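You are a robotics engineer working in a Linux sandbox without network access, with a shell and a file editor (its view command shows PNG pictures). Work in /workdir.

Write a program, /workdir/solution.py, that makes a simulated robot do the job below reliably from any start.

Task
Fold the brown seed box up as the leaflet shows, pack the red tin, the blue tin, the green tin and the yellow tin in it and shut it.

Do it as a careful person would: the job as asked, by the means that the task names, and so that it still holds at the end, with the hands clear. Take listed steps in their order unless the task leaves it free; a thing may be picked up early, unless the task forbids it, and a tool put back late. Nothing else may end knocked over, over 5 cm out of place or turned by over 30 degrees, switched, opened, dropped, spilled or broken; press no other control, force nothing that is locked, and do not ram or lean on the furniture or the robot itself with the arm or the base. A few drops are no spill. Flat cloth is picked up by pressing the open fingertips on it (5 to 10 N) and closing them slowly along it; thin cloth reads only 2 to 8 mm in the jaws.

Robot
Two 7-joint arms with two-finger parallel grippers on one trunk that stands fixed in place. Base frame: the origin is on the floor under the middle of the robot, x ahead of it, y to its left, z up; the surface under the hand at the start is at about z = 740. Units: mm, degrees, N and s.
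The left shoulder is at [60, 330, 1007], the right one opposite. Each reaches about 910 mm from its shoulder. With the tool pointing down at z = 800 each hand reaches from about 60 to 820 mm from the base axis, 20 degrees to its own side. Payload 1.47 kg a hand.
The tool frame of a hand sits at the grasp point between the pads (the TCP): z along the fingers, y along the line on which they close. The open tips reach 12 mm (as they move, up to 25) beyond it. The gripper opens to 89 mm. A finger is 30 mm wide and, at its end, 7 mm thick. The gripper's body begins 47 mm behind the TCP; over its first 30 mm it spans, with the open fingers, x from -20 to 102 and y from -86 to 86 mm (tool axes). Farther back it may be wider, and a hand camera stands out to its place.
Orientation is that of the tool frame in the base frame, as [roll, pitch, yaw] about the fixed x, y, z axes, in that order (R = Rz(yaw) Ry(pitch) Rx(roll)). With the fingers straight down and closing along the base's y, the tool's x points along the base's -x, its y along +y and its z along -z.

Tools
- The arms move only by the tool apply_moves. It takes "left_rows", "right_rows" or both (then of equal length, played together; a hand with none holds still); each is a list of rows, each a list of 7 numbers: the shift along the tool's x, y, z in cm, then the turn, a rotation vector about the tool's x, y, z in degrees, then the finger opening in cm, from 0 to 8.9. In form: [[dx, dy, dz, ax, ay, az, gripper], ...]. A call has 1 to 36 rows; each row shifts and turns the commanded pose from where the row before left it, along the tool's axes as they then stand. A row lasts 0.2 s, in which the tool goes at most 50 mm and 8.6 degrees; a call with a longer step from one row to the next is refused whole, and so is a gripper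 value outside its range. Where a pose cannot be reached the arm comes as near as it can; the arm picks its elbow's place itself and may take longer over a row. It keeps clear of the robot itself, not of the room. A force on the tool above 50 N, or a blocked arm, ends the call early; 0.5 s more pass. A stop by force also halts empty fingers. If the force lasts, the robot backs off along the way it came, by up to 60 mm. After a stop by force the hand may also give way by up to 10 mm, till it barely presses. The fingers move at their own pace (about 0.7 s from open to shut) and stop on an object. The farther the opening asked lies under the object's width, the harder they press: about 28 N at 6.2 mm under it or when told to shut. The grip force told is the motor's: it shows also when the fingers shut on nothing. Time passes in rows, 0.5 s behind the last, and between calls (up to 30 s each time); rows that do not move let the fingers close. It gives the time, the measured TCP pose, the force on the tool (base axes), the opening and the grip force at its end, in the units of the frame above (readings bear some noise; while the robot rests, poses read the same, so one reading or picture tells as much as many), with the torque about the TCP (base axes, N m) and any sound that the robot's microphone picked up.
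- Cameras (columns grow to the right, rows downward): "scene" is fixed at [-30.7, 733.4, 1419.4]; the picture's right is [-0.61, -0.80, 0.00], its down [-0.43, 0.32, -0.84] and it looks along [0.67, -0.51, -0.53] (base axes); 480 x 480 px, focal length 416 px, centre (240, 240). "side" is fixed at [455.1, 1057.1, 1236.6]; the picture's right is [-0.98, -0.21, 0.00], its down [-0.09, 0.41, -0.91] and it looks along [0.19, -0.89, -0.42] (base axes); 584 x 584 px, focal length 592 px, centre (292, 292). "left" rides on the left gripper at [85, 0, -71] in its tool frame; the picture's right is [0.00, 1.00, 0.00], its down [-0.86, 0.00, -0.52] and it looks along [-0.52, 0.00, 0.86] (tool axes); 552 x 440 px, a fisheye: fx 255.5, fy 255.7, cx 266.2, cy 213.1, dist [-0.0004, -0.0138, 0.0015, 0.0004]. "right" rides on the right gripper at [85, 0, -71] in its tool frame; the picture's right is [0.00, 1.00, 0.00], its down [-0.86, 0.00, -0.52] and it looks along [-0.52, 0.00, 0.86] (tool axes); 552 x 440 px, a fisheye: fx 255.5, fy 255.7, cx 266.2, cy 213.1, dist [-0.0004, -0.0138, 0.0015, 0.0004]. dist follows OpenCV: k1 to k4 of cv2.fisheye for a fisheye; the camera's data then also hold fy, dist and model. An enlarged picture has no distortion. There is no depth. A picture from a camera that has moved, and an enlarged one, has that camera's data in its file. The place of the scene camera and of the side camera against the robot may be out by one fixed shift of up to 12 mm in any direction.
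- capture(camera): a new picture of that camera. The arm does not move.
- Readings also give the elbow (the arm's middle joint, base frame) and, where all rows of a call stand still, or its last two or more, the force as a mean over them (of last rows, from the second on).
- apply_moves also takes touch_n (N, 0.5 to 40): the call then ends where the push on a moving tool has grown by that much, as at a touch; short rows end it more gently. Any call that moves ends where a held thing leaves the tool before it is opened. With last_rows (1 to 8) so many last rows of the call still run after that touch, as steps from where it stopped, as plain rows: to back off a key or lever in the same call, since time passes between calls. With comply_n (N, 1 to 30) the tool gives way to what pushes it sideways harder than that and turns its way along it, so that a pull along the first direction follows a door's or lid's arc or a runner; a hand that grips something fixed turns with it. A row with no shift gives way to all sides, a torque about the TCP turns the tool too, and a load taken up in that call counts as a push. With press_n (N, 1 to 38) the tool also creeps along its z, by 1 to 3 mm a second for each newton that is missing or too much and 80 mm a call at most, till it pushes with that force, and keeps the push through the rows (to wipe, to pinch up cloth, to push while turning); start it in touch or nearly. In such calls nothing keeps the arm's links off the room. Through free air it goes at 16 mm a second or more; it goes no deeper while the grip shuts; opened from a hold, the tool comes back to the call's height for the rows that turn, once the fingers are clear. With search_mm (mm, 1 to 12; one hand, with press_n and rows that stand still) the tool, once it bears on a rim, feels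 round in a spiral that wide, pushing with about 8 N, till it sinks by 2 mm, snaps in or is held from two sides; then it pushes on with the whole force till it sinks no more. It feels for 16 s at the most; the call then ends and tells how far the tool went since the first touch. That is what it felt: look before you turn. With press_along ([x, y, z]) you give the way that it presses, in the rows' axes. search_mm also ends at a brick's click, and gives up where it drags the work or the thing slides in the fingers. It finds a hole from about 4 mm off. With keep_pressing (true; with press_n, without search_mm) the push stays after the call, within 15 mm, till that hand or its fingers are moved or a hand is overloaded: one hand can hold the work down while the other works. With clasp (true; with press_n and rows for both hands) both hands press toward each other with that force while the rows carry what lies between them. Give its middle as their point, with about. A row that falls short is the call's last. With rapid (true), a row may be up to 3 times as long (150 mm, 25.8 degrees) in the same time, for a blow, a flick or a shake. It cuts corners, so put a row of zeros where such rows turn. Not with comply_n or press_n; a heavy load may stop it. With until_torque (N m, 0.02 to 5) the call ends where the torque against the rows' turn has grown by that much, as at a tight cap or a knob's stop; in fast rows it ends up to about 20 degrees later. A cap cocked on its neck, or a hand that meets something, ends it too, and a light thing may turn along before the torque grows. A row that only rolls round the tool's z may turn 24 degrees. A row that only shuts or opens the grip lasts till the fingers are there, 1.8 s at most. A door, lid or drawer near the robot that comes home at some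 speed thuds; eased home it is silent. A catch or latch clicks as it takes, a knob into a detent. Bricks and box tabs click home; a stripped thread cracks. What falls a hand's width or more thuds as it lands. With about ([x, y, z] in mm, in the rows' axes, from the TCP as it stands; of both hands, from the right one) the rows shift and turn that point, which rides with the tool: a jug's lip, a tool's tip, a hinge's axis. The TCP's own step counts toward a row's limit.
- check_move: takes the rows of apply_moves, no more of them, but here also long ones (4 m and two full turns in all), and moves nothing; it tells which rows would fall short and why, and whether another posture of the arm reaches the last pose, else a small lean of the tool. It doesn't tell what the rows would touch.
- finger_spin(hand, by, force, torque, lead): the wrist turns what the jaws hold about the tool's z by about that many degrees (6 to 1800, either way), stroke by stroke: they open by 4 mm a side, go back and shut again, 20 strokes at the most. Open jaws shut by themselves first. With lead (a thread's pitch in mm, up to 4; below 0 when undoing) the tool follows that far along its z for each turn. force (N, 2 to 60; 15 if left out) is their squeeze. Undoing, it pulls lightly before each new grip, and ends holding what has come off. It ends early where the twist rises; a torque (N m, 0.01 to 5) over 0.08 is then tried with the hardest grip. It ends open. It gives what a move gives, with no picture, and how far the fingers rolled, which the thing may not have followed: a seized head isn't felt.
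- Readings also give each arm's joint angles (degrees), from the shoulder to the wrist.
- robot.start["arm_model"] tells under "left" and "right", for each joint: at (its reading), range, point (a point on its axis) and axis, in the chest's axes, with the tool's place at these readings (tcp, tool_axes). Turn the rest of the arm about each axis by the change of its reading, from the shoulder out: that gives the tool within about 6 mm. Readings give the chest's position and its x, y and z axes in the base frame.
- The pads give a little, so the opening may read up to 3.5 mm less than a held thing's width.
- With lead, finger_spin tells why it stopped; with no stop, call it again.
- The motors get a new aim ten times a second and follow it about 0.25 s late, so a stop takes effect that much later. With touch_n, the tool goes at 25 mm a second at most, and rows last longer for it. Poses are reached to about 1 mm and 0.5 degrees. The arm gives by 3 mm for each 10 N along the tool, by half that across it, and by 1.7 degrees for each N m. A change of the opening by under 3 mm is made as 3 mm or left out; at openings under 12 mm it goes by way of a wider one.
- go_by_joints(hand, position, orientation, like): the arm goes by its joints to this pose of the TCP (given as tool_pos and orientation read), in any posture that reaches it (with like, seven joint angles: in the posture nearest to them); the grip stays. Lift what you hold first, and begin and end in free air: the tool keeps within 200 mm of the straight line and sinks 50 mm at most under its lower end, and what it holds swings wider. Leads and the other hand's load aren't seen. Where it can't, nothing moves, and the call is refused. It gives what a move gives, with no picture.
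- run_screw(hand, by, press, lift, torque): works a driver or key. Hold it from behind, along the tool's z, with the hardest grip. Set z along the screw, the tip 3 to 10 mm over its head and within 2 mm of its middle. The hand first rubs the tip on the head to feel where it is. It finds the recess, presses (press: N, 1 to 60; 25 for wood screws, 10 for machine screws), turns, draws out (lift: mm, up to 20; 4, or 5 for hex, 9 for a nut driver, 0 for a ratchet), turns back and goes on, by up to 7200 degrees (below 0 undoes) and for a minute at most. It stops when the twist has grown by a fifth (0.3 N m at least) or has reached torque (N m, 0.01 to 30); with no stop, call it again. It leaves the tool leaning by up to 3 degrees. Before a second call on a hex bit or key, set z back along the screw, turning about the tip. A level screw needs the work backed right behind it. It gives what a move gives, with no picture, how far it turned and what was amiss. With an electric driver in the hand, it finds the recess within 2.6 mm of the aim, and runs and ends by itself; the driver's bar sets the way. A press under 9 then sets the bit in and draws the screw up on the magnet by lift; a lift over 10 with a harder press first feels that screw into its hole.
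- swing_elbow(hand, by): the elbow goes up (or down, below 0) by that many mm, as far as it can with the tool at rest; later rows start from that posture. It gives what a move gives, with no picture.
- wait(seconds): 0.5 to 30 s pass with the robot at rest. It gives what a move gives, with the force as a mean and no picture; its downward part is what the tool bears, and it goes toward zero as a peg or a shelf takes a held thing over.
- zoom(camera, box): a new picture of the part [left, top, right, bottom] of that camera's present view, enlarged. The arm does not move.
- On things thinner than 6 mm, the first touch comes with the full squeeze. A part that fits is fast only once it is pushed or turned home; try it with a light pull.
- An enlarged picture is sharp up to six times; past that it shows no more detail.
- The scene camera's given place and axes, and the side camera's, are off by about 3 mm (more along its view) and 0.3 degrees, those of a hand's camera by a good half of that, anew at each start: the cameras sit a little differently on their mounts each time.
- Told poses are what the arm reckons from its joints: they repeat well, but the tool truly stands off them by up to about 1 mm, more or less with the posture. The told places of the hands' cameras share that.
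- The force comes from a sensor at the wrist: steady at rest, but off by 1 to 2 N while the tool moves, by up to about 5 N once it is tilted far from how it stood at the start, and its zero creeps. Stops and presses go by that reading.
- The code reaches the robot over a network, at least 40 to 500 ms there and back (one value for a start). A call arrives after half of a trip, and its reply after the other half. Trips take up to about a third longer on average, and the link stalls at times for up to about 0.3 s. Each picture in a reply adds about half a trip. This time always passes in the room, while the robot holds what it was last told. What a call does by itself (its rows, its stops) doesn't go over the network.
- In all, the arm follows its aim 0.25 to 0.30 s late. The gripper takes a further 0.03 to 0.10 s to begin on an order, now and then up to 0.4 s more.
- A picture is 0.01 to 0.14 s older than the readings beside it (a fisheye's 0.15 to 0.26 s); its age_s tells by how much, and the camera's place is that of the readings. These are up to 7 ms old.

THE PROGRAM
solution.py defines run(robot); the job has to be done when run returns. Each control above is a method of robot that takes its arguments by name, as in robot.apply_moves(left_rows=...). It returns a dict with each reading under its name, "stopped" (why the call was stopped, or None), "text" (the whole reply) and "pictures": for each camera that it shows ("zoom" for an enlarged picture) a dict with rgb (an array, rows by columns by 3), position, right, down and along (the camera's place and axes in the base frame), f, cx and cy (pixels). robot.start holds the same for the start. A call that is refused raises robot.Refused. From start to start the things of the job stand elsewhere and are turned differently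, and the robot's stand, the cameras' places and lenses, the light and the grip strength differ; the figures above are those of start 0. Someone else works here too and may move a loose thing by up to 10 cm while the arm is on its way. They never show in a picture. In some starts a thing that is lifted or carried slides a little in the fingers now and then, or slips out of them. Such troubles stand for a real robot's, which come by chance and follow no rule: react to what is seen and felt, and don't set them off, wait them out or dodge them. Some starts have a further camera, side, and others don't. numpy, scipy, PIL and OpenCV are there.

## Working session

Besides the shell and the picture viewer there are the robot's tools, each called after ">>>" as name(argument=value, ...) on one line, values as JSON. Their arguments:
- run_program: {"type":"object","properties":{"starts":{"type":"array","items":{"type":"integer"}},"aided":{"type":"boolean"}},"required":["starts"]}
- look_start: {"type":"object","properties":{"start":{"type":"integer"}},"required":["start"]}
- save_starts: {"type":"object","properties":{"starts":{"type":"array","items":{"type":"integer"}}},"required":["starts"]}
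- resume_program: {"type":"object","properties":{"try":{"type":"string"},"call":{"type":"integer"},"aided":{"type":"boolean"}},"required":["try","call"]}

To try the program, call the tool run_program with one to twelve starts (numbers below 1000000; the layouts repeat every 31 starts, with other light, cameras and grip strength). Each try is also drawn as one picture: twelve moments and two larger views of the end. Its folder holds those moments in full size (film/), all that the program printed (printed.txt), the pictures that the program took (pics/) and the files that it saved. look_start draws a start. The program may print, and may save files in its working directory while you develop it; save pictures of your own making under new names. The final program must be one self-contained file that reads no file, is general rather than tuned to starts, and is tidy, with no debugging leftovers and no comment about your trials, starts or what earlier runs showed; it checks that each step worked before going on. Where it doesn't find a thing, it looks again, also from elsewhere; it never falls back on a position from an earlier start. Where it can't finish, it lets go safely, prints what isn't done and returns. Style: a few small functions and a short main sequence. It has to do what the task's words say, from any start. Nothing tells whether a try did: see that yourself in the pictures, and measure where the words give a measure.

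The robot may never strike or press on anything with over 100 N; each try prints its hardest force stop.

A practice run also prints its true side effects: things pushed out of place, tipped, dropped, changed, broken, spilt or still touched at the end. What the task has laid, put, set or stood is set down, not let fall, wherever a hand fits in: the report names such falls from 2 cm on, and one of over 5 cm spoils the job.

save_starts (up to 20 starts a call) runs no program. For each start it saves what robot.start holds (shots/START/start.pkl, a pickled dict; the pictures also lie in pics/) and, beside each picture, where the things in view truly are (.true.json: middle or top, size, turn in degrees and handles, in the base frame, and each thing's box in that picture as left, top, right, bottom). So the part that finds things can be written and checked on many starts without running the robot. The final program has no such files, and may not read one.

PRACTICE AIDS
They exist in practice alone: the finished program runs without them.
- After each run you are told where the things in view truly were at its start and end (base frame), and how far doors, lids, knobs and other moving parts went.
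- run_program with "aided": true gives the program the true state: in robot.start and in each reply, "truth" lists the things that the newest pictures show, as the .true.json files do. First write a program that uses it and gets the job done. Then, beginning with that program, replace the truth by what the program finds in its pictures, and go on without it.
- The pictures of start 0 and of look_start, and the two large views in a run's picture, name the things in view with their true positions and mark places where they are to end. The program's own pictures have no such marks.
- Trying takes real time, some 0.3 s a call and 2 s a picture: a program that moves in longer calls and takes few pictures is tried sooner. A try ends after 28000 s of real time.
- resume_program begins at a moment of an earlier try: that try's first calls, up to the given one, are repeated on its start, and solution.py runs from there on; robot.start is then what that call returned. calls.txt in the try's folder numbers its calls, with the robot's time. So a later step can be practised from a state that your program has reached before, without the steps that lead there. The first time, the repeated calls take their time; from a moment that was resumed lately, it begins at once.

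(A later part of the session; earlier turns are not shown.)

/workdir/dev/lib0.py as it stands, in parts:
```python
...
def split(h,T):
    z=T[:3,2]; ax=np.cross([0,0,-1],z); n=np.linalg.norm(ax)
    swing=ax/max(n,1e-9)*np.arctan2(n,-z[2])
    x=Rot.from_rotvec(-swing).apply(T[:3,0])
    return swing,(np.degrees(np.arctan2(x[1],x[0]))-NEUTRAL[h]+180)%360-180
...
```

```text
truly, parts that move: brown seed box right front ear turns from 90 (shut) to 0 (open) degrees: -0 at the start, -71.4 to 153.8 on the way, 89.6 at the end; brown seed box front wall turns from 90 (shut) to 0 (open) degrees: -0 at the start, -0.9 to 90.6 on the way, 89.4 at the end; brown seed box wall top turns from 90 (shut) to 0 (open) degrees: -0 at the start, -0 to 88.5 on the way, 82.6 at the end; brown seed box inner wall turns from 90 (shut) to 0 (open) degrees: 0 at the start, 0 to 109.3 on the way, 96.4 at the end; brown seed box right side turns from 90 (shut) to 0 (open) degrees: 0 at the start, 0 to 158.3 on the way, 90.9 at the end; brown seed box left front ear turns from 90 (shut) to 0 (open) degrees: -0 at the start, -73.7 to 154.9 on the way, 89.6 at the end; brown seed box right back ear turns from 90 (shut) to 0 (open) degrees: 0 at the start, -71.3 to 159 on the way, 91.9 at the end; brown seed box left side turns from 90 (shut) to 0 (open) degrees: 0 at the start, 0 to 159.1 on the way, 91.5 at the end
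Trouble: the fingers miss the red tin
The box is folded, packed and shut.

start 1030: the program ran to its end; ended at 848 s after 395 calls; force stops 0; side effects: none; picture: runs/069_start1030/film.png
truly, at the start (base frame, mm): brown seed box middle [578.0, 188.0, 741.0], turned -105.0 degrees; tin middle [461.0, -127.0, 758.0], turned -26.0 degrees; brown seed box inside top [579.0, 188.0, 743.0], turned -105.0 degrees; tin middle [542.0, -148.0, 758.0], turned -17.0 degrees; tin middle [482.0, -46.0, 758.0], turned -8.0 degrees; tin middle [563.0, -66.0, 758.0], turned 1.0 degrees; tin board middle [512.0, -97.0, 745.0], turned -14.0 degrees; brown seed box inner wall middle [435.0, 227.0, 741.0], turned to 0.0 degrees (shut 90.0, open 0.0); brown seed box wall top middle [459.0, 221.0, 741.0], turned to -0.0 degrees (shut 90.0, open 0.0); brown seed box front wall middle [483.0, 214.0, 741.0], turned to -0.0 degrees (shut 90.0, open 0.0); brown seed box right front ear middle [454.0, 116.0, 741.0], turned to -0.0 degrees (shut 90.0, open 0.0); brown seed box left front ear middle [508.0, 314.0, 741.0], turned to -0.0 degrees (shut 90.0, open 0.0); brown seed box right side middle [551.0, 89.0, 741.0], turned to 0.0 degrees (shut 90.0, open 0.0); brown seed box left side middle [605.0, 288.0, 741.0], turned to 0.0 degrees (shut 90.0, open 0.0); brown seed box right back ear middle [645.0, 63.0, 741.0], turned to 0.0 degrees (shut 90.0, open 0.0); brown seed box back wall middle [673.0, 162.0, 741.0], turned to -0.0 degrees (shut 90.0, open 0.0)
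truly, at the end (base frame, mm): brown seed box middle [542.0, 169.0, 741.0], turned 91.0 degrees; tin middle [569.0, 204.0, 755.0], turned -25.0 degrees; brown seed box inside top [540.0, 169.0, 743.0], turned 91.0 degrees; tin middle [513.0, 203.0, 755.0], turned -16.0 degrees; tin middle [572.0, 136.0, 755.0], turned -7.0 degrees; tin middle [515.0, 135.0, 755.0], turned 2.0 degrees; brown seed box right lid wing middle [538.0, 247.0, 766.0], turned to 87.7 degrees (shut 90.0, open 0.0); brown seed box left lid wing middle [542.0, 91.0, 766.0], turned to 87.8 degrees (shut 90.0, open 0.0); brown seed box right side middle [540.0, 250.0, 763.0], turned to 90.8 degrees (shut 90.0, open 0.0); brown seed box left side middle [544.0, 88.0, 763.0], turned to 91.5 degrees (shut 90.0, open 0.0); brown seed box left back ear middle [472.0, 111.0, 762.0], turned to 93.4 degrees (shut 90.0, open 0.0); brown seed box right back ear middle [468.0, 224.0, 763.0], turned to 91.7 degrees (shut 90.0, open 0.0); brown seed box right front ear middle [614.0, 225.0, 763.0], turned to 89.6 degrees (shut 90.0, open 0.0); brown seed box left front ear middle [617.0, 117.0, 762.0], turned to 89.6 degrees (shut 90.0, open 0.0); brown seed box lid middle [538.0, 169.0, 783.0], turned to 90.9 degrees (shut 90.0, open 0.0); brown seed box wall top middle [616.0, 171.0, 785.0], turned to 82.0 degrees (shut 90.0, open 0.0)
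truly, parts that move: brown seed box inner wall turns from 90 (shut) to 0 (open) degrees: 0 at the start, 0 to 108.9 on the way, 96.9 at the end; brown seed box wall top turns from 90 (shut) to 0 (open) degrees: -0 at the start, -0 to 97.5 on the way, 82 at the end; brown seed box front wall turns from 90 (shut) to 0 (open) degrees: -0 at the start, -0.9 to 90.6 on the way, 89.4 at the end; brown seed box right front ear turns from 90 (shut) to 0 (open) degrees: -0 at the start, -69.6 to 154.4 on the way, 89.6 at the end; brown seed box left front ear turns from 90 (shut) to 0 (open) degrees: -0 at the start, -71.9 to 155 on the way, 89.6 at the end; brown seed box right side turns from 90 (shut) to 0 (open) degrees: 0 at the start, 0 to 157.8 on the way, 90.8 at the end; brown seed box left side turns from 90 (shut) to 0 (open) degrees: 0 at the start, 0 to 158.5 on the way, 91.5 at the end; brown seed box right back ear turns from 90 (shut) to 0 (open) degrees: 0 at the start, -69.6 to 158.8 on the way, 91.7 at the end
The box is folded, packed and shut.

start 1032: the program ran to its end; ended at 843 s after 380 calls; force stops 0; side effects: none; picture: runs/069_start1032/film.png
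truly, at the start (base frame, mm): brown seed box middle [562.0, 114.0, 741.0], turned -112.0 degrees; tin middle [501.0, -318.0, 758.0], turned -19.0 degrees; brown seed box inside top [563.0, 114.0, 743.0], turned -112.0 degrees; tin middle [585.0, -327.0, 758.0], turned -10.0 degrees; tin middle [511.0, -234.0, 758.0], turned -1.0 degrees; tin middle [594.0, -244.0, 758.0], turned 8.0 degrees; brown seed box right front ear middle [431.0, 56.0, 741.0], turned to -0.0 degrees (shut 90.0, open 0.0); brown seed box front wall middle [470.0, 151.0, 741.0], turned to -0.0 degrees (shut 90.0, open 0.0); brown seed box wall top middle [447.0, 160.0, 741.0], turned to -0.0 degrees (shut 90.0, open 0.0); brown seed box inner wall middle [425.0, 169.0, 741.0], turned to 0.0 degrees (shut 90.0, open 0.0); brown seed box right side middle [524.0, 18.0, 741.0], turned to 0.0 degrees (shut 90.0, open 0.0); brown seed box left front ear middle [506.0, 247.0, 741.0], turned to -0.0 degrees (shut 90.0, open 0.0); tin board middle [548.0, -281.0, 745.0], turned -7.0 degrees; brown seed box left side middle [600.0, 210.0, 741.0], turned to 0.0 degrees (shut 90.0, open 0.0); brown seed box right back ear middle [615.0, -17.0, 741.0], turned to 0.0 degrees (shut 90.0, open 0.0); brown seed box back wall middle [653.0, 78.0, 741.0], turned to -0.0 degrees (shut 90.0, open 0.0)
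truly, at the end (base frame, mm): brown seed box middle [535.0, 168.0, 741.0], turned 91.0 degrees; tin middle [566.0, 203.0, 755.0], turned -18.0 degrees; brown seed box inside top [534.0, 168.0, 743.0], turned 91.0 degrees; tin middle [509.0, 200.0, 755.0], turned -9.0 degrees; tin middle [566.0, 137.0, 755.0], turned 0.0 degrees; tin middle [508.0, 134.0, 755.0], turned 9.0 degrees; brown seed box left lid wing middle [534.0, 91.0, 766.0], turned to 87.8 degrees (shut 90.0, open 0.0); brown seed box left side middle [536.0, 87.0, 763.0], turned to 91.5 degrees (shut 90.0, open 0.0); brown seed box right lid wing middle [532.0, 246.0, 766.0], turned to 87.7 degrees (shut 90.0, open 0.0); brown seed box right side middle [534.0, 249.0, 763.0], turned to 90.9 degrees (shut 90.0, open 0.0); brown seed box left back ear middle [465.0, 111.0, 762.0], turned to 95.1 degrees (shut 90.0, open 0.0); brown seed box right back ear middle [462.0, 224.0, 763.0], turned to 92.0 degrees (shut 90.0, open 0.0); brown seed box left front ear middle [610.0, 115.0, 762.0], turned to 89.6 degrees (shut 90.0, open 0.0); brown seed box right front ear middle [608.0, 223.0, 763.0], turned to 89.6 degrees (shut 90.0, open 0.0); brown seed box lid middle [531.0, 168.0, 782.0], turned to 91.2 degrees (shut 90.0, open 0.0); brown seed box wall top middle [609.0, 169.0, 785.0], turned to 83.7 degrees (shut 90.0, open 0.0)
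truly, parts that move: brown seed box right front ear turns from 90 (shut) to 0 (open) degrees: -0 at the start, -73.5 to 155.3 on the way, 89.6 at the end; brown seed box front wall turns from 90 (shut) to 0 (open) degrees: -0 at the start, -1.1 to 90.6 on the way, 89.4 at the end; brown seed box wall top turns from 90 (shut) to 0 (open) degrees: -0 at the start, -0 to 83.7 on the way, 83.7 at the end; brown seed box inner wall turns from 90 (shut) to 0 (open) degrees: 0 at the start, 0 to 108.9 on the way, 95.3 at the end; brown seed box right side turns from 90 (shut) to 0 (open) degrees: 0 at the start, 0 to 159 on the way, 90.9 at the end; brown seed box left front ear turns from 90 (shut) to 0 (open) degrees: -0 at the start, -71.7 to 155.1 on the way, 89.6 at the end; brown seed box left side turns from 90 (shut) to 0 (open) degrees: 0 at the start, 0 to 158.4 on the way, 91.5 at the end; brown seed box right back ear turns from 90 (shut) to 0 (open) degrees: 0 at the start, -73.5 to 160.5 on the way, 92 at the end
The box is folded, packed and shut.

start 1034: the program ran to its end; ended at 798 s after 400 calls; force stops 0; side effects: none; picture: runs/069_start1034/film.png
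truly, at the start (base frame, mm): brown seed box middle [633.0, 199.0, 741.0], turned 14.0 degrees; tin middle [702.0, -55.0, 758.0], turned 179.0 degrees; brown seed box inside top [632.0, 201.0, 743.0], turned 14.0 degrees; tin middle [620.0, -72.0, 758.0], turned -172.0 degrees; tin middle [719.0, -138.0, 758.0], turned -163.0 degrees; tin middle [637.0, -154.0, 758.0], turned -154.0 degrees; brown seed box left side middle [532.0, 175.0, 741.0], turned to 0.0 degrees (shut 90.0, open 0.0); brown seed box left back ear middle [510.0, 270.0, 741.0], turned to 0.0 degrees (shut 90.0, open 0.0); brown seed box left front ear middle [556.0, 77.0, 741.0], turned to -0.0 degrees (shut 90.0, open 0.0); brown seed box left lid wing middle [496.0, 366.0, 741.0], turned to 0.0 degrees (shut 90.0, open 0.0); brown seed box back wall middle [609.0, 295.0, 741.0], turned to -0.0 degrees (shut 90.0, open 0.0); brown seed box front wall middle [656.0, 104.0, 741.0], turned to -0.0 degrees (shut 90.0, open 0.0); brown seed box wall top middle [662.0, 80.0, 741.0], turned to -0.0 degrees (shut 90.0, open 0.0); brown seed box inner wall middle [668.0, 56.0, 741.0], turned to 0.0 degrees (shut 90.0, open 0.0); brown seed box lid middle [587.0, 385.0, 741.0], turned to 0.0 degrees (shut 90.0, open 0.0); tin board middle [670.0, -105.0, 745.0], turned -169.0 degrees
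truly, at the end (base frame, mm): brown seed box middle [541.0, 167.0, 741.0], turned 92.0 degrees; tin middle [569.0, 202.0, 755.0], turned -178.0 degrees; brown seed box inside top [539.0, 167.0, 743.0], turned 92.0 degrees; tin middle [511.0, 201.0, 755.0], turned -170.0 degrees; tin middle [573.0, 135.0, 755.0], turned -161.0 degrees; tin middle [512.0, 133.0, 755.0], turned -151.0 degrees; brown seed box left lid wing middle [541.0, 89.0, 766.0], turned to 87.8 degrees (shut 90.0, open 0.0); brown seed box left side middle [543.0, 86.0, 763.0], turned to 91.4 degrees (shut 90.0, open 0.0); brown seed box right lid wing middle [537.0, 245.0, 766.0], turned to 87.7 degrees (shut 90.0, open 0.0); brown seed box right side middle [539.0, 248.0, 763.0], turned to 91.0 degrees (shut 90.0, open 0.0); brown seed box left back ear middle [471.0, 108.0, 762.0], turned to 94.3 degrees (shut 90.0, open 0.0); brown seed box right back ear middle [466.0, 222.0, 762.0], turned to 90.1 degrees (shut 90.0, open 0.0); brown seed box right front ear middle [613.0, 223.0, 763.0], turned to 89.6 degrees (shut 90.0, open 0.0); brown seed box left front ear middle [616.0, 115.0, 762.0], turned to 89.6 degrees (shut 90.0, open 0.0); brown seed box lid middle [537.0, 167.0, 782.0], turned to 91.2 degrees (shut 90.0, open 0.0); brown seed box wall top middle [615.0, 169.0, 785.0], turned to 81.1 degrees (shut 90.0, open 0.0)
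truly, parts that move: brown seed box left side turns from 90 (shut) to 0 (open) degrees: 0 at the start, 0 to 159.3 on the way, 91.4 at the end; brown seed box left back ear turns from 90 (shut) to 0 (open) degrees: 0 at the start, -74.4 to 164.8 on the way, 94.3 at the end; brown seed box left front ear turns from 90 (shut) to 0 (open) degrees: -0 at the start, -74.5 to 155.3 on the way, 89.6 at the end; brown seed box left lid wing turns from 90 (shut) to 0 (open) degrees: 0 at the start, 0 to 119.8 on the way, 87.8 at the end; brown seed box back wall turns from 90 (shut) to 0 (open) degrees: -0 at the start, -0 to 90.6 on the way, 90.6 at the end; brown seed box front wall turns from 90 (shut) to 0 (open) degrees: -0 at the start, -1.1 to 90.6 on the way, 89.4 at the end; brown seed box wall top turns from 90 (shut) to 0 (open) degrees: -0 at the start, -0 to 86.8 on the way, 81.1 at the end; brown seed box inner wall turns from 90 (shut) to 0 (open) degrees: 0 at the start, 0 to 108.7 on the way, 97.8 at the end
The box is folded, packed and shut.

start 1037: the program ran to its end; ended at 813 s after 407 calls; force stops 0; side effects: none; picture: runs/069_start1037/film.png
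truly, at the start (base frame, mm): brown seed box middle [494.0, 145.0, 741.0], turned -6.0 degrees; tin middle [584.0, -164.0, 758.0], turned 85.0 degrees; brown seed box inside top [494.0, 147.0, 743.0], turned -6.0 degrees; tin middle [574.0, -80.0, 758.0], turned 94.0 degrees; tin middle [500.0, -173.0, 758.0], turned 103.0 degrees; tin middle [490.0, -90.0, 758.0], turned 112.0 degrees; brown seed box left side middle [392.0, 156.0, 741.0], turned to 0.0 degrees (shut 90.0, open 0.0); tin board middle [537.0, -127.0, 745.0], turned 97.0 degrees; brown seed box left back ear middle [402.0, 253.0, 741.0], turned to 0.0 degrees (shut 90.0, open 0.0); brown seed box left front ear middle [381.0, 56.0, 741.0], turned to -0.0 degrees (shut 90.0, open 0.0); brown seed box back wall middle [505.0, 243.0, 741.0], turned to -0.0 degrees (shut 90.0, open 0.0); brown seed box front wall middle [484.0, 47.0, 741.0], turned to -0.0 degrees (shut 90.0, open 0.0); brown seed box wall top middle [481.0, 22.0, 741.0], turned to -0.0 degrees (shut 90.0, open 0.0); brown seed box inner wall middle [479.0, -2.0, 741.0], turned to 0.0 degrees (shut 90.0, open 0.0); brown seed box right side middle [597.0, 134.0, 741.0], turned to 0.0 degrees (shut 90.0, open 0.0); brown seed box right back ear middle [607.0, 231.0, 741.0], turned to 0.0 degrees (shut 90.0, open 0.0)
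truly, at the end (base frame, mm): brown seed box middle [538.0, 173.0, 741.0], turned 90.0 degrees; tin middle [568.0, 208.0, 755.0], turned 85.0 degrees; brown seed box inside top [536.0, 173.0, 743.0], turned 90.0 degrees; tin middle [510.0, 206.0, 755.0], turned 95.0 degrees; tin middle [570.0, 140.0, 755.0], turned 101.0 degrees; tin middle [510.0, 139.0, 755.0], turned 113.0 degrees; brown seed box right lid wing middle [535.0, 251.0, 767.0], turned to 87.7 degrees (shut 90.0, open 0.0); brown seed box left lid wing middle [536.0, 95.0, 767.0], turned to 87.8 degrees (shut 90.0, open 0.0); brown seed box right side middle [537.0, 254.0, 763.0], turned to 90.7 degrees (shut 90.0, open 0.0); brown seed box left side middle [538.0, 92.0, 763.0], turned to 91.5 degrees (shut 90.0, open 0.0); brown seed box left back ear middle [466.0, 116.0, 762.0], turned to 92.7 degrees (shut 90.0, open 0.0); brown seed box right back ear middle [465.0, 229.0, 763.0], turned to 91.4 degrees (shut 90.0, open 0.0); brown seed box right front ear middle [611.0, 228.0, 763.0], turned to 89.6 degrees (shut 90.0, open 0.0); brown seed box left front ear middle [611.0, 120.0, 762.0], turned to 89.6 degrees (shut 90.0, open 0.0); brown seed box lid middle [533.0, 173.0, 784.0], turned to 90.2 degrees (shut 90.0, open 0.0); brown seed box wall top middle [611.0, 173.0, 785.0], turned to 82.7 degrees (shut 90.0, open 0.0)
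truly, parts that move: brown seed box left side turns from 90 (shut) to 0 (open) degrees: 0 at the start, 0 to 159.8 on the way, 91.5 at the end; brown seed box left back ear turns from 90 (shut) to 0 (open) degrees: 0 at the start, -76 to 163.4 on the way, 92.7 at the end; brown seed box left front ear turns from 90 (shut) to 0 (open) degrees: -0 at the start, -76 to 152.3 on the way, 89.6 at the end; brown seed box back wall turns from 90 (shut) to 0 (open) degrees: -0 at the start, -0 to 90.6 on the way, 90.6 at the end; brown seed box front wall turns from 90 (shut) to 0 (open) degrees: -0 at the start, -0.9 to 90.6 on the way, 89.4 at the end; brown seed box wall top turns from 90 (shut) to 0 (open) degrees: -0 at the start, -0 to 91.1 on the way, 82.7 at the end; brown seed box inner wall turns from 90 (shut) to 0 (open) degrees: 0 at the start, 0 to 109.3 on the way, 96.2 at the end; brown seed box right side turns from 90 (shut) to 0 (open) degrees: 0 at the start, 0 to 158.2 on the way, 90.7 at the end
Trouble: the fingers miss the green tin
The box is folded, packed and shut.

start 1038: the program ran to its end; ended at 896 s after 383 calls; force stops 0; side effects: none; picture: runs/069_start1038/film.png
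truly, at the start (base frame, mm): brown seed box middle [479.0, 218.0, 741.0], turned 27.0 degrees; tin middle [540.0, -190.0, 758.0], turned -68.0 degrees; brown seed box inside top [478.0, 219.0, 743.0], turned 27.0 degrees; tin middle [588.0, -260.0, 758.0], turned -59.0 degrees; tin middle [610.0, -143.0, 758.0], turned -50.0 degrees; tin middle [657.0, -213.0, 758.0], turned -41.0 degrees; brown seed box left side middle [387.0, 171.0, 741.0], turned to 0.0 degrees (shut 90.0, open 0.0); brown seed box left front ear middle [432.0, 82.0, 741.0], turned to -0.0 degrees (shut 90.0, open 0.0); brown seed box front wall middle [523.0, 130.0, 741.0], turned to -0.0 degrees (shut 90.0, open 0.0); brown seed box wall top middle [535.0, 108.0, 741.0], turned to -0.0 degrees (shut 90.0, open 0.0); brown seed box left back ear middle [343.0, 259.0, 741.0], turned to 0.0 degrees (shut 90.0, open 0.0); brown seed box back wall middle [435.0, 306.0, 741.0], turned to -0.0 degrees (shut 90.0, open 0.0); brown seed box inner wall middle [546.0, 86.0, 741.0], turned to 0.0 degrees (shut 90.0, open 0.0); tin board middle [599.0, -201.0, 745.0], turned -56.0 degrees; brown seed box right side middle [571.0, 264.0, 741.0], turned to 0.0 degrees (shut 90.0, open 0.0); brown seed box right front ear middle [616.0, 175.0, 741.0], turned to -0.0 degrees (shut 90.0, open 0.0)
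truly, at the end (base frame, mm): brown seed box middle [543.0, 171.0, 741.0], turned 90.0 degrees; tin middle [571.0, 205.0, 755.0], turned -66.0 degrees; brown seed box inside top [542.0, 171.0, 743.0], turned 90.0 degrees; tin middle [515.0, 206.0, 755.0], turned -59.0 degrees; tin middle [572.0, 138.0, 755.0], turned -48.0 degrees; tin middle [516.0, 139.0, 755.0], turned -41.0 degrees; brown seed box left lid wing middle [542.0, 93.0, 766.0], turned to 87.8 degrees (shut 90.0, open 0.0); brown seed box left side middle [544.0, 90.0, 763.0], turned to 91.6 degrees (shut 90.0, open 0.0); brown seed box right lid wing middle [541.0, 248.0, 766.0], turned to 87.8 degrees (shut 90.0, open 0.0); brown seed box right side middle [543.0, 252.0, 763.0], turned to 91.3 degrees (shut 90.0, open 0.0); brown seed box left back ear middle [472.0, 114.0, 762.0], turned to 92.8 degrees (shut 90.0, open 0.0); brown seed box right back ear middle [472.0, 227.0, 762.0], turned to 94.4 degrees (shut 90.0, open 0.0); brown seed box left front ear middle [617.0, 118.0, 762.0], turned to 89.6 degrees (shut 90.0, open 0.0); brown seed box lid middle [539.0, 171.0, 783.0], turned to 90.8 degrees (shut 90.0, open 0.0); brown seed box right front ear middle [616.0, 225.0, 762.0], turned to 89.6 degrees (shut 90.0, open 0.0); brown seed box wall top middle [617.0, 171.0, 785.0], turned to 83.0 degrees (shut 90.0, open 0.0)
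truly, parts that move: brown seed box left side turns from 90 (shut) to 0 (open) degrees: 0 at the start, 0 to 158.6 on the way, 91.6 at the end; brown seed box left front ear turns from 90 (shut) to 0 (open) degrees: -0 at the start, -72.4 to 154.6 on the way, 89.6 at the end; brown seed box front wall turns from 90 (shut) to 0 (open) degrees: -0 at the start, -0.9 to 90.6 on the way, 89.4 at the end; brown seed box wall top turns from 90 (shut) to 0 (open) degrees: -0 at the start, -0 to 89.2 on the way, 83 at the end; brown seed box left back ear turns from 90 (shut) to 0 (open) degrees: 0 at the start, -72.4 to 160.9 on the way, 92.8 at the end; brown seed box back wall turns from 90 (shut) to 0 (open) degrees: -0 at the start, -0.9 to 90.7 on the way, 90.7 at the end; brown seed box inner wall turns from 90 (shut) to 0 (open) degrees: 0 at the start, 0 to 108.8 on the way, 96 at the end; brown seed box right side turns from 90 (shut) to 0 (open) degrees: 0 at the start, 0 to 159.2 on the way, 91.3 at the end
The box is folded, packed and shut.

start 1039: the program ran to its end; ended at 797 s after 382 calls; force stops 0; side effects: none; picture: runs/069_start1039/film.png
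truly, at the start (base frame, mm): brown seed box middle [580.0, 276.0, 741.0], turned -159.0 degrees; tin middle [630.0, -100.0, 758.0], turned 163.0 degrees; brown seed box inside top [581.0, 275.0, 743.0], turned -159.0 degrees; tin middle [546.0, -92.0, 758.0], turned 172.0 degrees; tin middle [622.0, -183.0, 758.0], turned -179.0 degrees; tin middle [538.0, -176.0, 758.0], turned -170.0 degrees; brown seed box right side middle [484.0, 238.0, 741.0], turned to 0.0 degrees (shut 90.0, open 0.0); brown seed box right front ear middle [447.0, 332.0, 741.0], turned to -0.0 degrees (shut 90.0, open 0.0); brown seed box right back ear middle [520.0, 148.0, 741.0], turned to 0.0 degrees (shut 90.0, open 0.0); brown seed box front wall middle [544.0, 368.0, 741.0], turned to -0.0 degrees (shut 90.0, open 0.0); brown seed box back wall middle [616.0, 185.0, 741.0], turned to -0.0 degrees (shut 90.0, open 0.0); brown seed box wall top middle [535.0, 391.0, 741.0], turned to -0.0 degrees (shut 90.0, open 0.0); brown seed box inner wall middle [526.0, 414.0, 741.0], turned to 0.0 degrees (shut 90.0, open 0.0); brown seed box right lid wing middle [564.0, 61.0, 741.0], turned to 0.0 degrees (shut 90.0, open 0.0); brown seed box left side middle [676.0, 314.0, 741.0], turned to 0.0 degrees (shut 90.0, open 0.0); brown seed box lid middle [650.0, 98.0, 741.0], turned to 0.0 degrees (shut 90.0, open 0.0)
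truly, at the end (base frame, mm): brown seed box middle [538.0, 169.0, 741.0], turned 91.0 degrees; tin middle [568.0, 205.0, 755.0], turned 165.0 degrees; brown seed box inside top [536.0, 169.0, 743.0], turned 91.0 degrees; tin middle [508.0, 203.0, 755.0], turned 174.0 degrees; tin middle [570.0, 138.0, 755.0], turned -177.0 degrees; tin middle [513.0, 137.0, 755.0], turned -169.0 degrees; brown seed box left lid wing middle [538.0, 91.0, 766.0], turned to 87.8 degrees (shut 90.0, open 0.0); brown seed box left side middle [540.0, 88.0, 763.0], turned to 91.4 degrees (shut 90.0, open 0.0); brown seed box right lid wing middle [534.0, 247.0, 766.0], turned to 87.6 degrees (shut 90.0, open 0.0); brown seed box right side middle [536.0, 250.0, 763.0], turned to 90.4 degrees (shut 90.0, open 0.0); brown seed box left back ear middle [467.0, 111.0, 762.0], turned to 93.6 degrees (shut 90.0, open 0.0); brown seed box right back ear middle [464.0, 224.0, 763.0], turned to 91.6 degrees (shut 90.0, open 0.0); brown seed box right front ear middle [610.0, 225.0, 763.0], turned to 89.6 degrees (shut 90.0, open 0.0); brown seed box left front ear middle [612.0, 117.0, 762.0], turned to 89.6 degrees (shut 90.0, open 0.0); brown seed box lid middle [533.0, 169.0, 783.0], turned to 90.9 degrees (shut 90.0, open 0.0); brown seed box wall top middle [611.0, 171.0, 785.0], turned to 82.5 degrees (shut 90.0, open 0.0)
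truly, parts that move: brown seed box right side turns from 90 (shut) to 0 (open) degrees: 0 at the start, 0 to 157.5 on the way, 90.4 at the end; brown seed box right front ear turns from 90 (shut) to 0 (open) degrees: -0 at the start, -68.7 to 152.6 on the way, 89.6 at the end; brown seed box right back ear turns from 90 (shut) to 0 (open) degrees: 0 at the start, -68.6 to 159.5 on the way, 91.6 at the end; brown seed box front wall turns from 90 (shut) to 0 (open) degrees: -0 at the start, -0.8 to 90.6 on the way, 89.4 at the end; brown seed box back wall turns from 90 (shut) to 0 (open) degrees: -0 at the start, -0.2 to 90.7 on the way, 90.6 at the end; brown seed box wall top turns from 90 (shut) to 0 (open) degrees: -0 at the start, -0 to 87 on the way, 82.5 at the end; brown seed box inner wall turns from 90 (shut) to 0 (open) degrees: 0 at the start, 0 to 109.9 on the way, 96.5 at the end; brown seed box right lid wing turns from 90 (shut) to 0 (open) degrees: 0 at the start, 0 to 118.1 on the way, 87.6 at the end
The box is folded, packed and shut.

start 1041: the program ran to its end; ended at 771 s after 383 calls; force stops 0; side effects: none; picture: runs/069_start1041/film.png
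truly, at the start (base frame, mm): brown seed box middle [543.0, 171.0, 741.0], turned -94.0 degrees; tin middle [543.0, -95.0, 758.0], turned -81.0 degrees; brown seed box inside top [545.0, 171.0, 743.0], turned -94.0 degrees; tin middle [573.0, -174.0, 758.0], turned -72.0 degrees; tin middle [622.0, -66.0, 758.0], turned -63.0 degrees; tin middle [651.0, -144.0, 758.0], turned -54.0 degrees; brown seed box wall top middle [420.0, 180.0, 741.0], turned to -0.0 degrees (shut 90.0, open 0.0); brown seed box inner wall middle [396.0, 182.0, 741.0], turned to 0.0 degrees (shut 90.0, open 0.0); brown seed box front wall middle [445.0, 179.0, 741.0], turned to -0.0 degrees (shut 90.0, open 0.0); brown seed box left front ear middle [451.0, 281.0, 741.0], turned to -0.0 degrees (shut 90.0, open 0.0); tin board middle [597.0, -120.0, 745.0], turned -69.0 degrees; brown seed box right front ear middle [435.0, 76.0, 741.0], turned to -0.0 degrees (shut 90.0, open 0.0); brown seed box left side middle [551.0, 274.0, 741.0], turned to 0.0 degrees (shut 90.0, open 0.0); brown seed box right side middle [535.0, 68.0, 741.0], turned to 0.0 degrees (shut 90.0, open 0.0); brown seed box back wall middle [641.0, 163.0, 741.0], turned to -0.0 degrees (shut 90.0, open 0.0); brown seed box left back ear middle [648.0, 266.0, 741.0], turned to 0.0 degrees (shut 90.0, open 0.0)
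truly, at the end (base frame, mm): brown seed box middle [542.0, 169.0, 741.0], turned 91.0 degrees; tin middle [571.0, 205.0, 755.0], turned -80.0 degrees; brown seed box inside top [540.0, 169.0, 743.0], turned 91.0 degrees; tin middle [515.0, 206.0, 755.0], turned -72.0 degrees; tin middle [573.0, 135.0, 755.0], turned -63.0 degrees; tin middle [515.0, 136.0, 755.0], turned -54.0 degrees; brown seed box left lid wing middle [540.0, 91.0, 767.0], turned to 87.8 degrees (shut 90.0, open 0.0); brown seed box right lid wing middle [539.0, 247.0, 767.0], turned to 87.7 degrees (shut 90.0, open 0.0); brown seed box left side middle [543.0, 88.0, 763.0], turned to 91.5 degrees (shut 90.0, open 0.0); brown seed box right side middle [541.0, 250.0, 763.0], turned to 91.1 degrees (shut 90.0, open 0.0); brown seed box left back ear middle [470.0, 112.0, 762.0], turned to 91.1 degrees (shut 90.0, open 0.0); brown seed box right back ear middle [468.0, 225.0, 762.0], turned to 90.3 degrees (shut 90.0, open 0.0); brown seed box left front ear middle [616.0, 116.0, 762.0], turned to 89.6 degrees (shut 90.0, open 0.0); brown seed box right front ear middle [614.0, 224.0, 762.0], turned to 89.6 degrees (shut 90.0, open 0.0); brown seed box lid middle [537.0, 169.0, 783.0], turned to 90.7 degrees (shut 90.0, open 0.0); brown seed box wall top middle [615.0, 170.0, 785.0], turned to 83.9 degrees (shut 90.0, open 0.0)
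truly, parts that move: brown seed box wall top turns from 90 (shut) to 0 (open) degrees: -0 at the start, -0 to 85.1 on the way, 83.9 at the end; brown seed box inner wall turns from 90 (shut) to 0 (open) degrees: 0 at the start, 0 to 109.3 on the way, 95.1 at the end; brown seed box front wall turns from 90 (shut) to 0 (open) degrees: -0 at the start, -1.2 to 90.6 on the way, 89.4 at the end; brown seed box left front ear turns from 90 (shut) to 0 (open) degrees: -0 at the start, -76.1 to 156.9 on the way, 89.6 at the end; brown seed box right front ear turns from 90 (shut) to 0 (open) degrees: -0 at the start, -70.8 to 155.1 on the way, 89.6 at the end; brown seed box left side turns from 90 (shut) to 0 (open) degrees: 0 at the start, 0 to 159.8 on the way, 91.5 at the end; brown seed box right side turns from 90 (shut) to 0 (open) degrees: 0 at the start, 0 to 158.1 on the way, 91.1 at the end; brown seed box back wall turns from 90 (shut) to 0 (open) degrees: -0 at the start, -0.6 to 90.6 on the way, 90.6 at the end
The box is folded, packed and shut.

start 1050: the program ran to its end; ended at 836 s after 386 calls; force stops 0; side effects: none; picture: runs/069_start1050/film.png
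truly, at the start (base frame, mm): brown seed box middle [593.0, 133.0, 741.0], turned -32.0 degrees; tin middle [611.0, -92.0, 758.0], turned -174.0 degrees; brown seed box inside top [594.0, 134.0, 743.0], turned -32.0 degrees; tin middle [531.0, -118.0, 758.0], turned -165.0 degrees; tin middle [636.0, -172.0, 758.0], turned -156.0 degrees; tin middle [556.0, -198.0, 758.0], turned -147.0 degrees; brown seed box left front ear middle [453.0, 103.0, 741.0], turned to -0.0 degrees (shut 90.0, open 0.0); brown seed box left side middle [506.0, 188.0, 741.0], turned to 0.0 degrees (shut 90.0, open 0.0); brown seed box front wall middle [541.0, 50.0, 741.0], turned to -0.0 degrees (shut 90.0, open 0.0); brown seed box wall top middle [528.0, 29.0, 741.0], turned to -0.0 degrees (shut 90.0, open 0.0); brown seed box inner wall middle [515.0, 8.0, 741.0], turned to 0.0 degrees (shut 90.0, open 0.0); brown seed box left back ear middle [558.0, 270.0, 741.0], turned to 0.0 degrees (shut 90.0, open 0.0); brown seed box right front ear middle [627.0, -7.0, 741.0], turned to -0.0 degrees (shut 90.0, open 0.0); brown seed box back wall middle [646.0, 216.0, 741.0], turned to -0.0 degrees (shut 90.0, open 0.0); brown seed box right side middle [681.0, 78.0, 741.0], turned to 0.0 degrees (shut 90.0, open 0.0); tin board middle [584.0, -145.0, 745.0], turned -162.0 degrees
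truly, at the end (base frame, mm): brown seed box middle [539.0, 169.0, 741.0], turned 91.0 degrees; tin middle [567.0, 204.0, 755.0], turned -172.0 degrees; brown seed box inside top [537.0, 169.0, 743.0], turned 91.0 degrees; tin middle [511.0, 203.0, 755.0], turned -164.0 degrees; tin middle [568.0, 135.0, 755.0], turned -155.0 degrees; tin middle [512.0, 136.0, 755.0], turned -146.0 degrees; brown seed box left side middle [541.0, 88.0, 763.0], turned to 91.4 degrees (shut 90.0, open 0.0); brown seed box right lid wing middle [535.0, 247.0, 765.0], turned to 87.6 degrees (shut 90.0, open 0.0); brown seed box right side middle [537.0, 250.0, 763.0], turned to 90.8 degrees (shut 90.0, open 0.0); brown seed box left back ear middle [468.0, 111.0, 762.0], turned to 92.0 degrees (shut 90.0, open 0.0); brown seed box right back ear middle [465.0, 224.0, 763.0], turned to 91.3 degrees (shut 90.0, open 0.0); brown seed box right front ear middle [611.0, 225.0, 763.0], turned to 89.6 degrees (shut 90.0, open 0.0); brown seed box left front ear middle [614.0, 117.0, 762.0], turned to 89.6 degrees (shut 90.0, open 0.0); brown seed box lid middle [534.0, 169.0, 781.0], turned to 92.0 degrees (shut 90.0, open 0.0); brown seed box wall top middle [613.0, 171.0, 785.0], turned to 81.9 degrees (shut 90.0, open 0.0); brown seed box back wall middle [463.0, 167.0, 763.0], turned to 90.6 degrees (shut 90.0, open 0.0)
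truly, parts that move: brown seed box left front ear turns from 90 (shut) to 0 (open) degrees: -0 at the start, -70.6 to 152.7 on the way, 89.6 at the end; brown seed box left side turns from 90 (shut) to 0 (open) degrees: 0 at the start, 0 to 158.1 on the way, 91.4 at the end; brown seed box front wall turns from 90 (shut) to 0 (open) degrees: -0 at the start, -1 to 90.6 on the way, 89.4 at the end; brown seed box wall top turns from 90 (shut) to 0 (open) degrees: -0 at the start, -0 to 88.7 on the way, 81.9 at the end; brown seed box inner wall turns from 90 (shut) to 0 (open) degrees: 0 at the start, 0 to 109.5 on the way, 97 at the end; brown seed box left back ear turns from 90 (shut) to 0 (open) degrees: 0 at the start, -70.5 to 159.9 on the way, 92 at the end; brown seed box right front ear turns from 90 (shut) to 0 (open) degrees: -0 at the start, -60.8 to 154.3 on the way, 89.6 at the end; brown seed box back wall turns from 90 (shut) to 0 (open) degrees: -0 at the start, -0 to 90.6 on the way, 90.6 at the end
The box is folded, packed and shut.

start 1052: the program ran to its end; ended at 922 s after 410 calls; force stops 0; side effects: none; picture: runs/069_start1052/film.png
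truly, at the start (base frame, mm): brown seed box middle [637.0, 185.0, 741.0], turned 22.0 degrees; tin middle [620.0, -110.0, 758.0], turned -151.0 degrees; brown seed box inside top [636.0, 187.0, 743.0], turned 22.0 degrees; tin middle [557.0, -165.0, 758.0], turned -142.0 degrees; tin middle [676.0, -173.0, 758.0], turned -133.0 degrees; tin middle [613.0, -228.0, 758.0], turned -124.0 degrees; tin board middle [617.0, -169.0, 745.0], turned -139.0 degrees; brown seed box left side middle [541.0, 147.0, 741.0], turned to 0.0 degrees (shut 90.0, open 0.0); brown seed box left back ear middle [505.0, 237.0, 741.0], turned to 0.0 degrees (shut 90.0, open 0.0); brown seed box left front ear middle [579.0, 54.0, 741.0], turned to -0.0 degrees (shut 90.0, open 0.0); brown seed box left lid wing middle [477.0, 330.0, 741.0], turned to 0.0 degrees (shut 90.0, open 0.0); brown seed box back wall middle [600.0, 276.0, 741.0], turned to -0.0 degrees (shut 90.0, open 0.0); brown seed box front wall middle [674.0, 94.0, 741.0], turned to -0.0 degrees (shut 90.0, open 0.0); brown seed box wall top middle [683.0, 71.0, 741.0], turned to -0.0 degrees (shut 90.0, open 0.0); brown seed box lid middle [565.0, 363.0, 741.0], turned to 0.0 degrees (shut 90.0, open 0.0); brown seed box inner wall middle [692.0, 49.0, 741.0], turned to 0.0 degrees (shut 90.0, open 0.0)
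truly, at the end (base frame, mm): brown seed box middle [536.0, 173.0, 741.0], turned 90.0 degrees; tin middle [565.0, 208.0, 755.0], turned -151.0 degrees; brown seed box inside top [534.0, 173.0, 743.0], turned 90.0 degrees; tin middle [508.0, 207.0, 755.0], turned -141.0 degrees; tin middle [565.0, 139.0, 755.0], turned -133.0 degrees; tin middle [507.0, 139.0, 755.0], turned -123.0 degrees; brown seed box left lid wing middle [534.0, 95.0, 767.0], turned to 87.8 degrees (shut 90.0, open 0.0); brown seed box right lid wing middle [533.0, 251.0, 767.0], turned to 87.7 degrees (shut 90.0, open 0.0); brown seed box left side middle [536.0, 92.0, 763.0], turned to 91.5 degrees (shut 90.0, open 0.0); brown seed box right side middle [535.0, 254.0, 763.0], turned to 90.8 degrees (shut 90.0, open 0.0); brown seed box left back ear middle [464.0, 116.0, 762.0], turned to 92.5 degrees (shut 90.0, open 0.0); brown seed box right back ear middle [462.0, 229.0, 763.0], turned to 90.7 degrees (shut 90.0, open 0.0); brown seed box right front ear middle [609.0, 227.0, 763.0], turned to 89.6 degrees (shut 90.0, open 0.0); brown seed box left front ear middle [609.0, 119.0, 762.0], turned to 89.6 degrees (shut 90.0, open 0.0); brown seed box lid middle [531.0, 173.0, 783.0], turned to 90.5 degrees (shut 90.0, open 0.0); brown seed box wall top middle [609.0, 173.0, 785.0], turned to 82.2 degrees (shut 90.0, open 0.0)
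truly, parts that move: brown seed box left side turns from 90 (shut) to 0 (open) degrees: 0 at the start, 0 to 158.5 on the way, 91.5 at the end; brown seed box left back ear turns from 90 (shut) to 0 (open) degrees: 0 at the start, -71.8 to 161.2 on the way, 92.5 at the end; brown seed box left front ear turns from 90 (shut) to 0 (open) degrees: -0 at the start, -71.9 to 157.4 on the way, 89.6 at the end; brown seed box left lid wing turns from 90 (shut) to 0 (open) degrees: 0 at the start, 0 to 121.7 on the way, 87.8 at the end; brown seed box back wall turns from 90 (shut) to 0 (open) degrees: -0 at the start, -0.1 to 90.6 on the way, 90.6 at the end; brown seed box front wall turns from 90 (shut) to 0 (open) degrees: -0 at the start, -1 to 90.6 on the way, 89.4 at the end; brown seed box wall top turns from 90 (shut) to 0 (open) degrees: -0 at the start, -0 to 82.2 on the way, 82.2 at the end; brown seed box lid turns from 90 (shut) to 0 (open) degrees: 0 at the start, -0.2 to 90.5 on the way, 90.5 at the end
The box is folded, packed and shut.
```

```bash
cd /workdir; cmp solution.py dev/solution_069.py && echo same; ls runs/069_start1027 runs/069_start1027/film; for d in runs/069_*; do echo "== $d: $(tr '\n' '|' < $d/printed.txt)"; grep -n -i "left the tool\|thud\|refus" $d/calls.txt | cut -c1-220; done; sed -n 300,330p runs/069_start1027/calls.txt | cut -c1-160; cat dev/pics.py
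```

```text
same
runs/069_start1027:
calls.txt
film
film.png
pics
printed.txt
solution.py

runs/069_start1027/film:
00_0s.png
01_35s.png
02_60s.png
03_100s.png
04_154s.png
05_247s.png
06_308s.png
07_427s.png
08_592s.png
09_769s.png
10_854s.png
11_983s.png
== runs/069_start1023: The box is folded, packed and shut.|
== runs/069_start1027: Trouble: the fingers miss the blue tin|The box is folded, packed and shut.|
== runs/069_start1028: Trouble: the fingers miss the red tin|The box is folded, packed and shut.|
== runs/069_start1030: The box is folded, packed and shut.|
== runs/069_start1032: The box is folded, packed and shut.|
== runs/069_start1034: The box is folded, packed and shut.|
== runs/069_start1037: Trouble: the fingers miss the green tin|The box is folded, packed and shut.|
== runs/069_start1038: The box is folded, packed and shut.|
== runs/069_start1039: The box is folded, packed and shut.|
== runs/069_start1041: The box is folded, packed and shut.|
== runs/069_start1050: The box is folded, packed and shut.|
== runs/069_start1052: The box is folded, packed and shut.|
300 729.8 s apply_moves
301 733.8 s apply_moves
302 734.2 s capture
303 736.0 s apply_moves
304 736.4 s capture
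305 738.2 s apply_moves
306 740.8 s apply_moves
307 742.7 s apply_moves
308 746.8 s apply_moves
309 750.6 s apply_moves
310 752.5 s apply_moves
311 754.8 s apply_moves
312 756.4 s apply_moves
313 757.7 s wait
314 758.1 s capture
315 758.6 s capture
316 760.5 s apply_moves
317 763.2 s apply_moves
318 763.5 s capture
319 766.1 s apply_moves
320 766.4 s capture
321 768.9 s apply_moves
322 771.6 s apply_moves
323 773.6 s apply_moves
324 775.5 s apply_moves
325 778.6 s apply_moves
326 779.7 s apply_moves
327 783.1 s apply_moves
328 784.9 s go_by_joints
329 786.1 s go_by_joints
330 787.6 s apply_moves
import sys,glob,numpy as np,cv2
out,cols,w=sys.argv[1],int(sys.argv[2]),int(sys.argv[3]); ims=[]
for spec in sys.argv[4:]:
    d,cam,lo,hi=spec.split(':')
    for f in sorted(glob.glob(f'runs/{d}/pics/*_{cam}.png')):
        n=int(f.split('/')[-1][:3])
        if int(lo)<=n<=int(hi):
            im=cv2.resize(cv2.imread(f)[:360],(w,w*360//552),interpolation=cv2.INTER_AREA); cv2.putText(im,f"{d[-3:]} {f.split('/')[-1][:5]}",(3,14),0,.5,(0,255,255)); ims.append(im)
n=len(ims); ims+=[ims[0]*0]*(-len(ims)%cols)
cv2.imwrite(out,np.vstack([np.hstack(ims[i:i+cols]) for i in range(0,len(ims),cols)])); print(n)
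```

```bash
cd /workdir && python3 - <<'E'
import cv2,glob,numpy as np
ims=[]
for d in sorted(glob.glob('runs/069_*')):
    im=cv2.imread(d+'/film.png')[600:1000,700:1220]
    im=cv2.resize(im,(390,300),interpolation=cv2.INTER_AREA); cv2.putText(im,d[-4:],(3,16),0,.6,(0,255,255)); ims.append(im)
cv2.imwrite('/tmp/ends069.png',np.vstack([np.hstack(ims[i:i+4]) for i in range(0,12,4)]))
E
for d in runs/069_*; do echo -n "$d: "; awk '{print $1, $4}' $d/calls.txt | awk '{c=($2=="capture")?"c":($2=="go_by_joints")?"J["$1"]":($2=="wait")?"w":"."; if($1>270) printf "%s",c}'; echo; done
python3 dev/pics.py /tmp/miss069.png 4 380 069_start1027:right:318:350
```

```text
runs/069_start1023: .wcc..c.c........wcc..c.c........wcc..c.c........wcc..c.c........wcc.J[340]J[341]..wcc..................wcc.........wcc
runs/069_start1027: c.....w..wcc.J[284]J[285].wcc.......wcc..c.c........wcc..c.c.......J[328]J[329].wcc.J[335]J[336].wcc..c.c........wcc..c.c........wcc..c.c........wcc.J[390]J[391].wcc.................wcc.........wcc
runs/069_start1028: .wcc..c.c.......J[287]J[288].wcc.J[294]J[295].wcc..c.c........wcc..c.c........wcc..c.c........wcc..c.c........wcc.J[365]J[366].wcc..................wcc.........wcc
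runs/069_start1030: J[271]J[272].wcc.......wcc..c.c........wcc..c.c........wcc..c..c.c.........wcc..c.c........wcc.J[356]J[357].wcc..................wcc..........wcc
runs/069_start1032: J[271]J[272].wcc..c.c........wcc...c.c........wcc..c.c........wcc..c.c........wcc.J[343]J[344].wcc.................wcc.........wcc
runs/069_start1034: .w...wcc.J[280]J[281].wcc.......wcc...c.c........wcc..c.c........wcc..c.c........wcc..c.c.........wcc.J[363]J[364].wcc.................wcc.........wcc
runs/069_start1037: c.J[273]J[274].wcc..c..c........wcc..c.c........wcc..c.c.......J[324]J[325].wcc.J[331]J[332].wcc..c.c........wcc..c.c........wcc.J[370]J[371].wcc.................wcc.........wcc
runs/069_start1038: wcc.J[275]J[276].wcc..c.c........wcc..c.c........wcc..c.c........wcc..c.c........wcc.J[346]J[347].wcc.................wcc.........wcc
runs/069_start1039: .....wcc...c.c........wcc..c.c........wcc..c.c........wcc..c.c........wcc.J[345]J[346].wcc.................wcc.........wcc
runs/069_start1041: c.J[273]J[274].wcc..c.c........wcc...c.c........wcc..c.c........wcc..c.c........wcc.J[345]J[346].wcc.................wcc..........wcc
runs/069_start1050: .......wcc...c.c........wcc..c..c........wcc...c.c........wcc..c.c........wcc.J[349]J[350].wcc.................wcc.........wcc
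runs/069_start1052: w...wc.....w..wcc.J[289]J[290].wcc.......wcc...c.c........wcc..c.c........wcc...c.c........wcc...c.c........wcc.J[373]J[374].wcc.................wcc.........wcc
4
```

View /tmp/ends069.png

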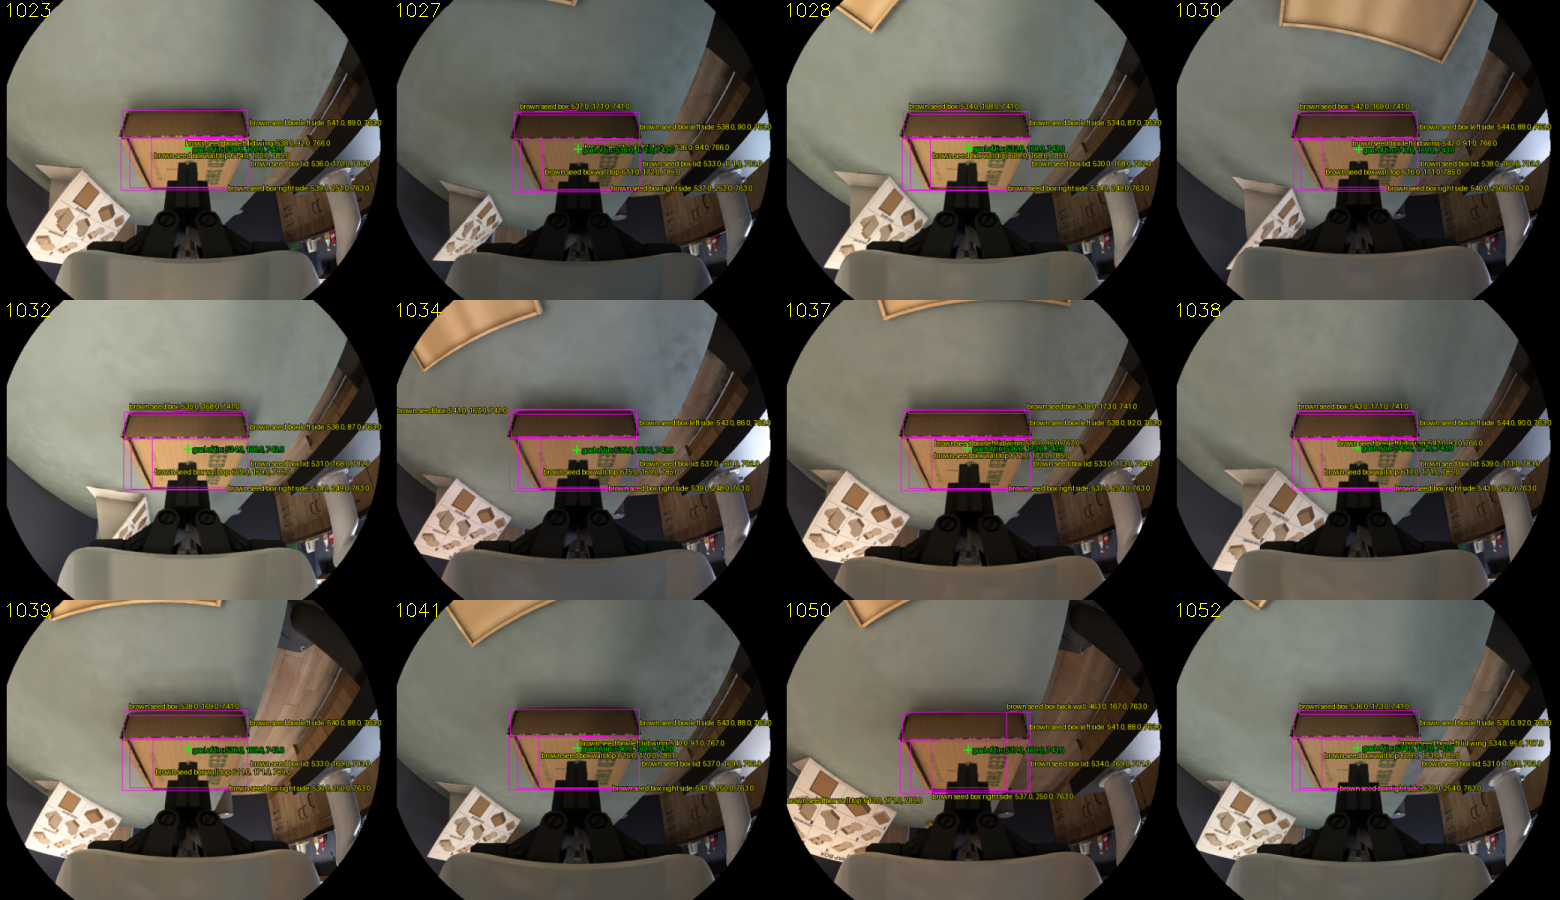

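View /tmp/miss069.png

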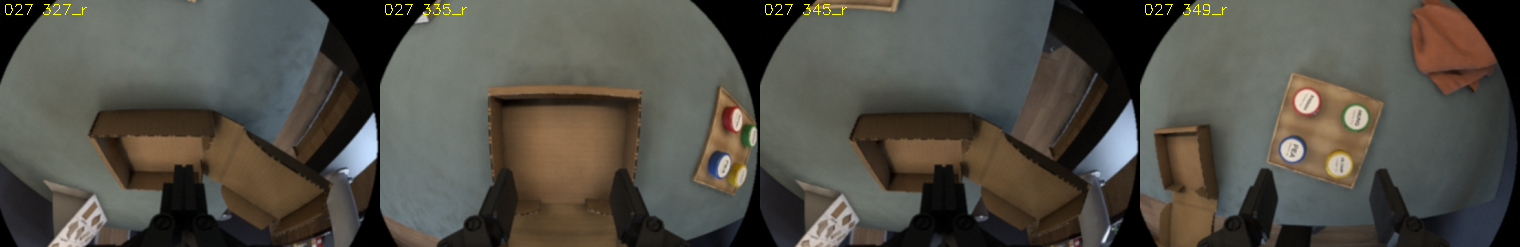

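```bash
cd /workdir && cmp solution.py dev/solution_069.py && cmp solution.py runs/069_start1027/solution.py && echo same && python3 - <<'E'
import cv2,glob,numpy as np
rows=[]
for s,j in ((1027,328),(1028,287),(1037,324)):
    d=f'runs/069_start{s}'
    caps=[int(l.split()[0]) for l in open(d+'/calls.txt') if 'capture' in l]
    pics=[f for f in sorted(glob.glob(d+'/pics/*.png')) if not f.split('/')[-1].startswith('000')]
    print(s,len(caps),len(pics))
    m=list(zip(caps[::-1],pics[::-1]))[::-1]
    before=[x for x in m if x[0]<j][-2:]; after=[x for x in m if x[0]>j][4:6]
    ims=[]
    for tag,(c,f) in zip(('before','before','after','after'),before+after):
        im=cv2.resize(cv2.imread(f)[:360],(380,248),interpolation=cv2.INTER_AREA); cv2.putText(im,f'{s} call {c} {tag}',(3,14),0,.5,(0,255,255)); ims.append(im)
    rows.append(np.hstack(ims))
cv2.imwrite('/tmp/miss069b.png',np.vstack(rows))
E
```

```text
same
1027 82 82
1028 76 76
1037 76 76
```

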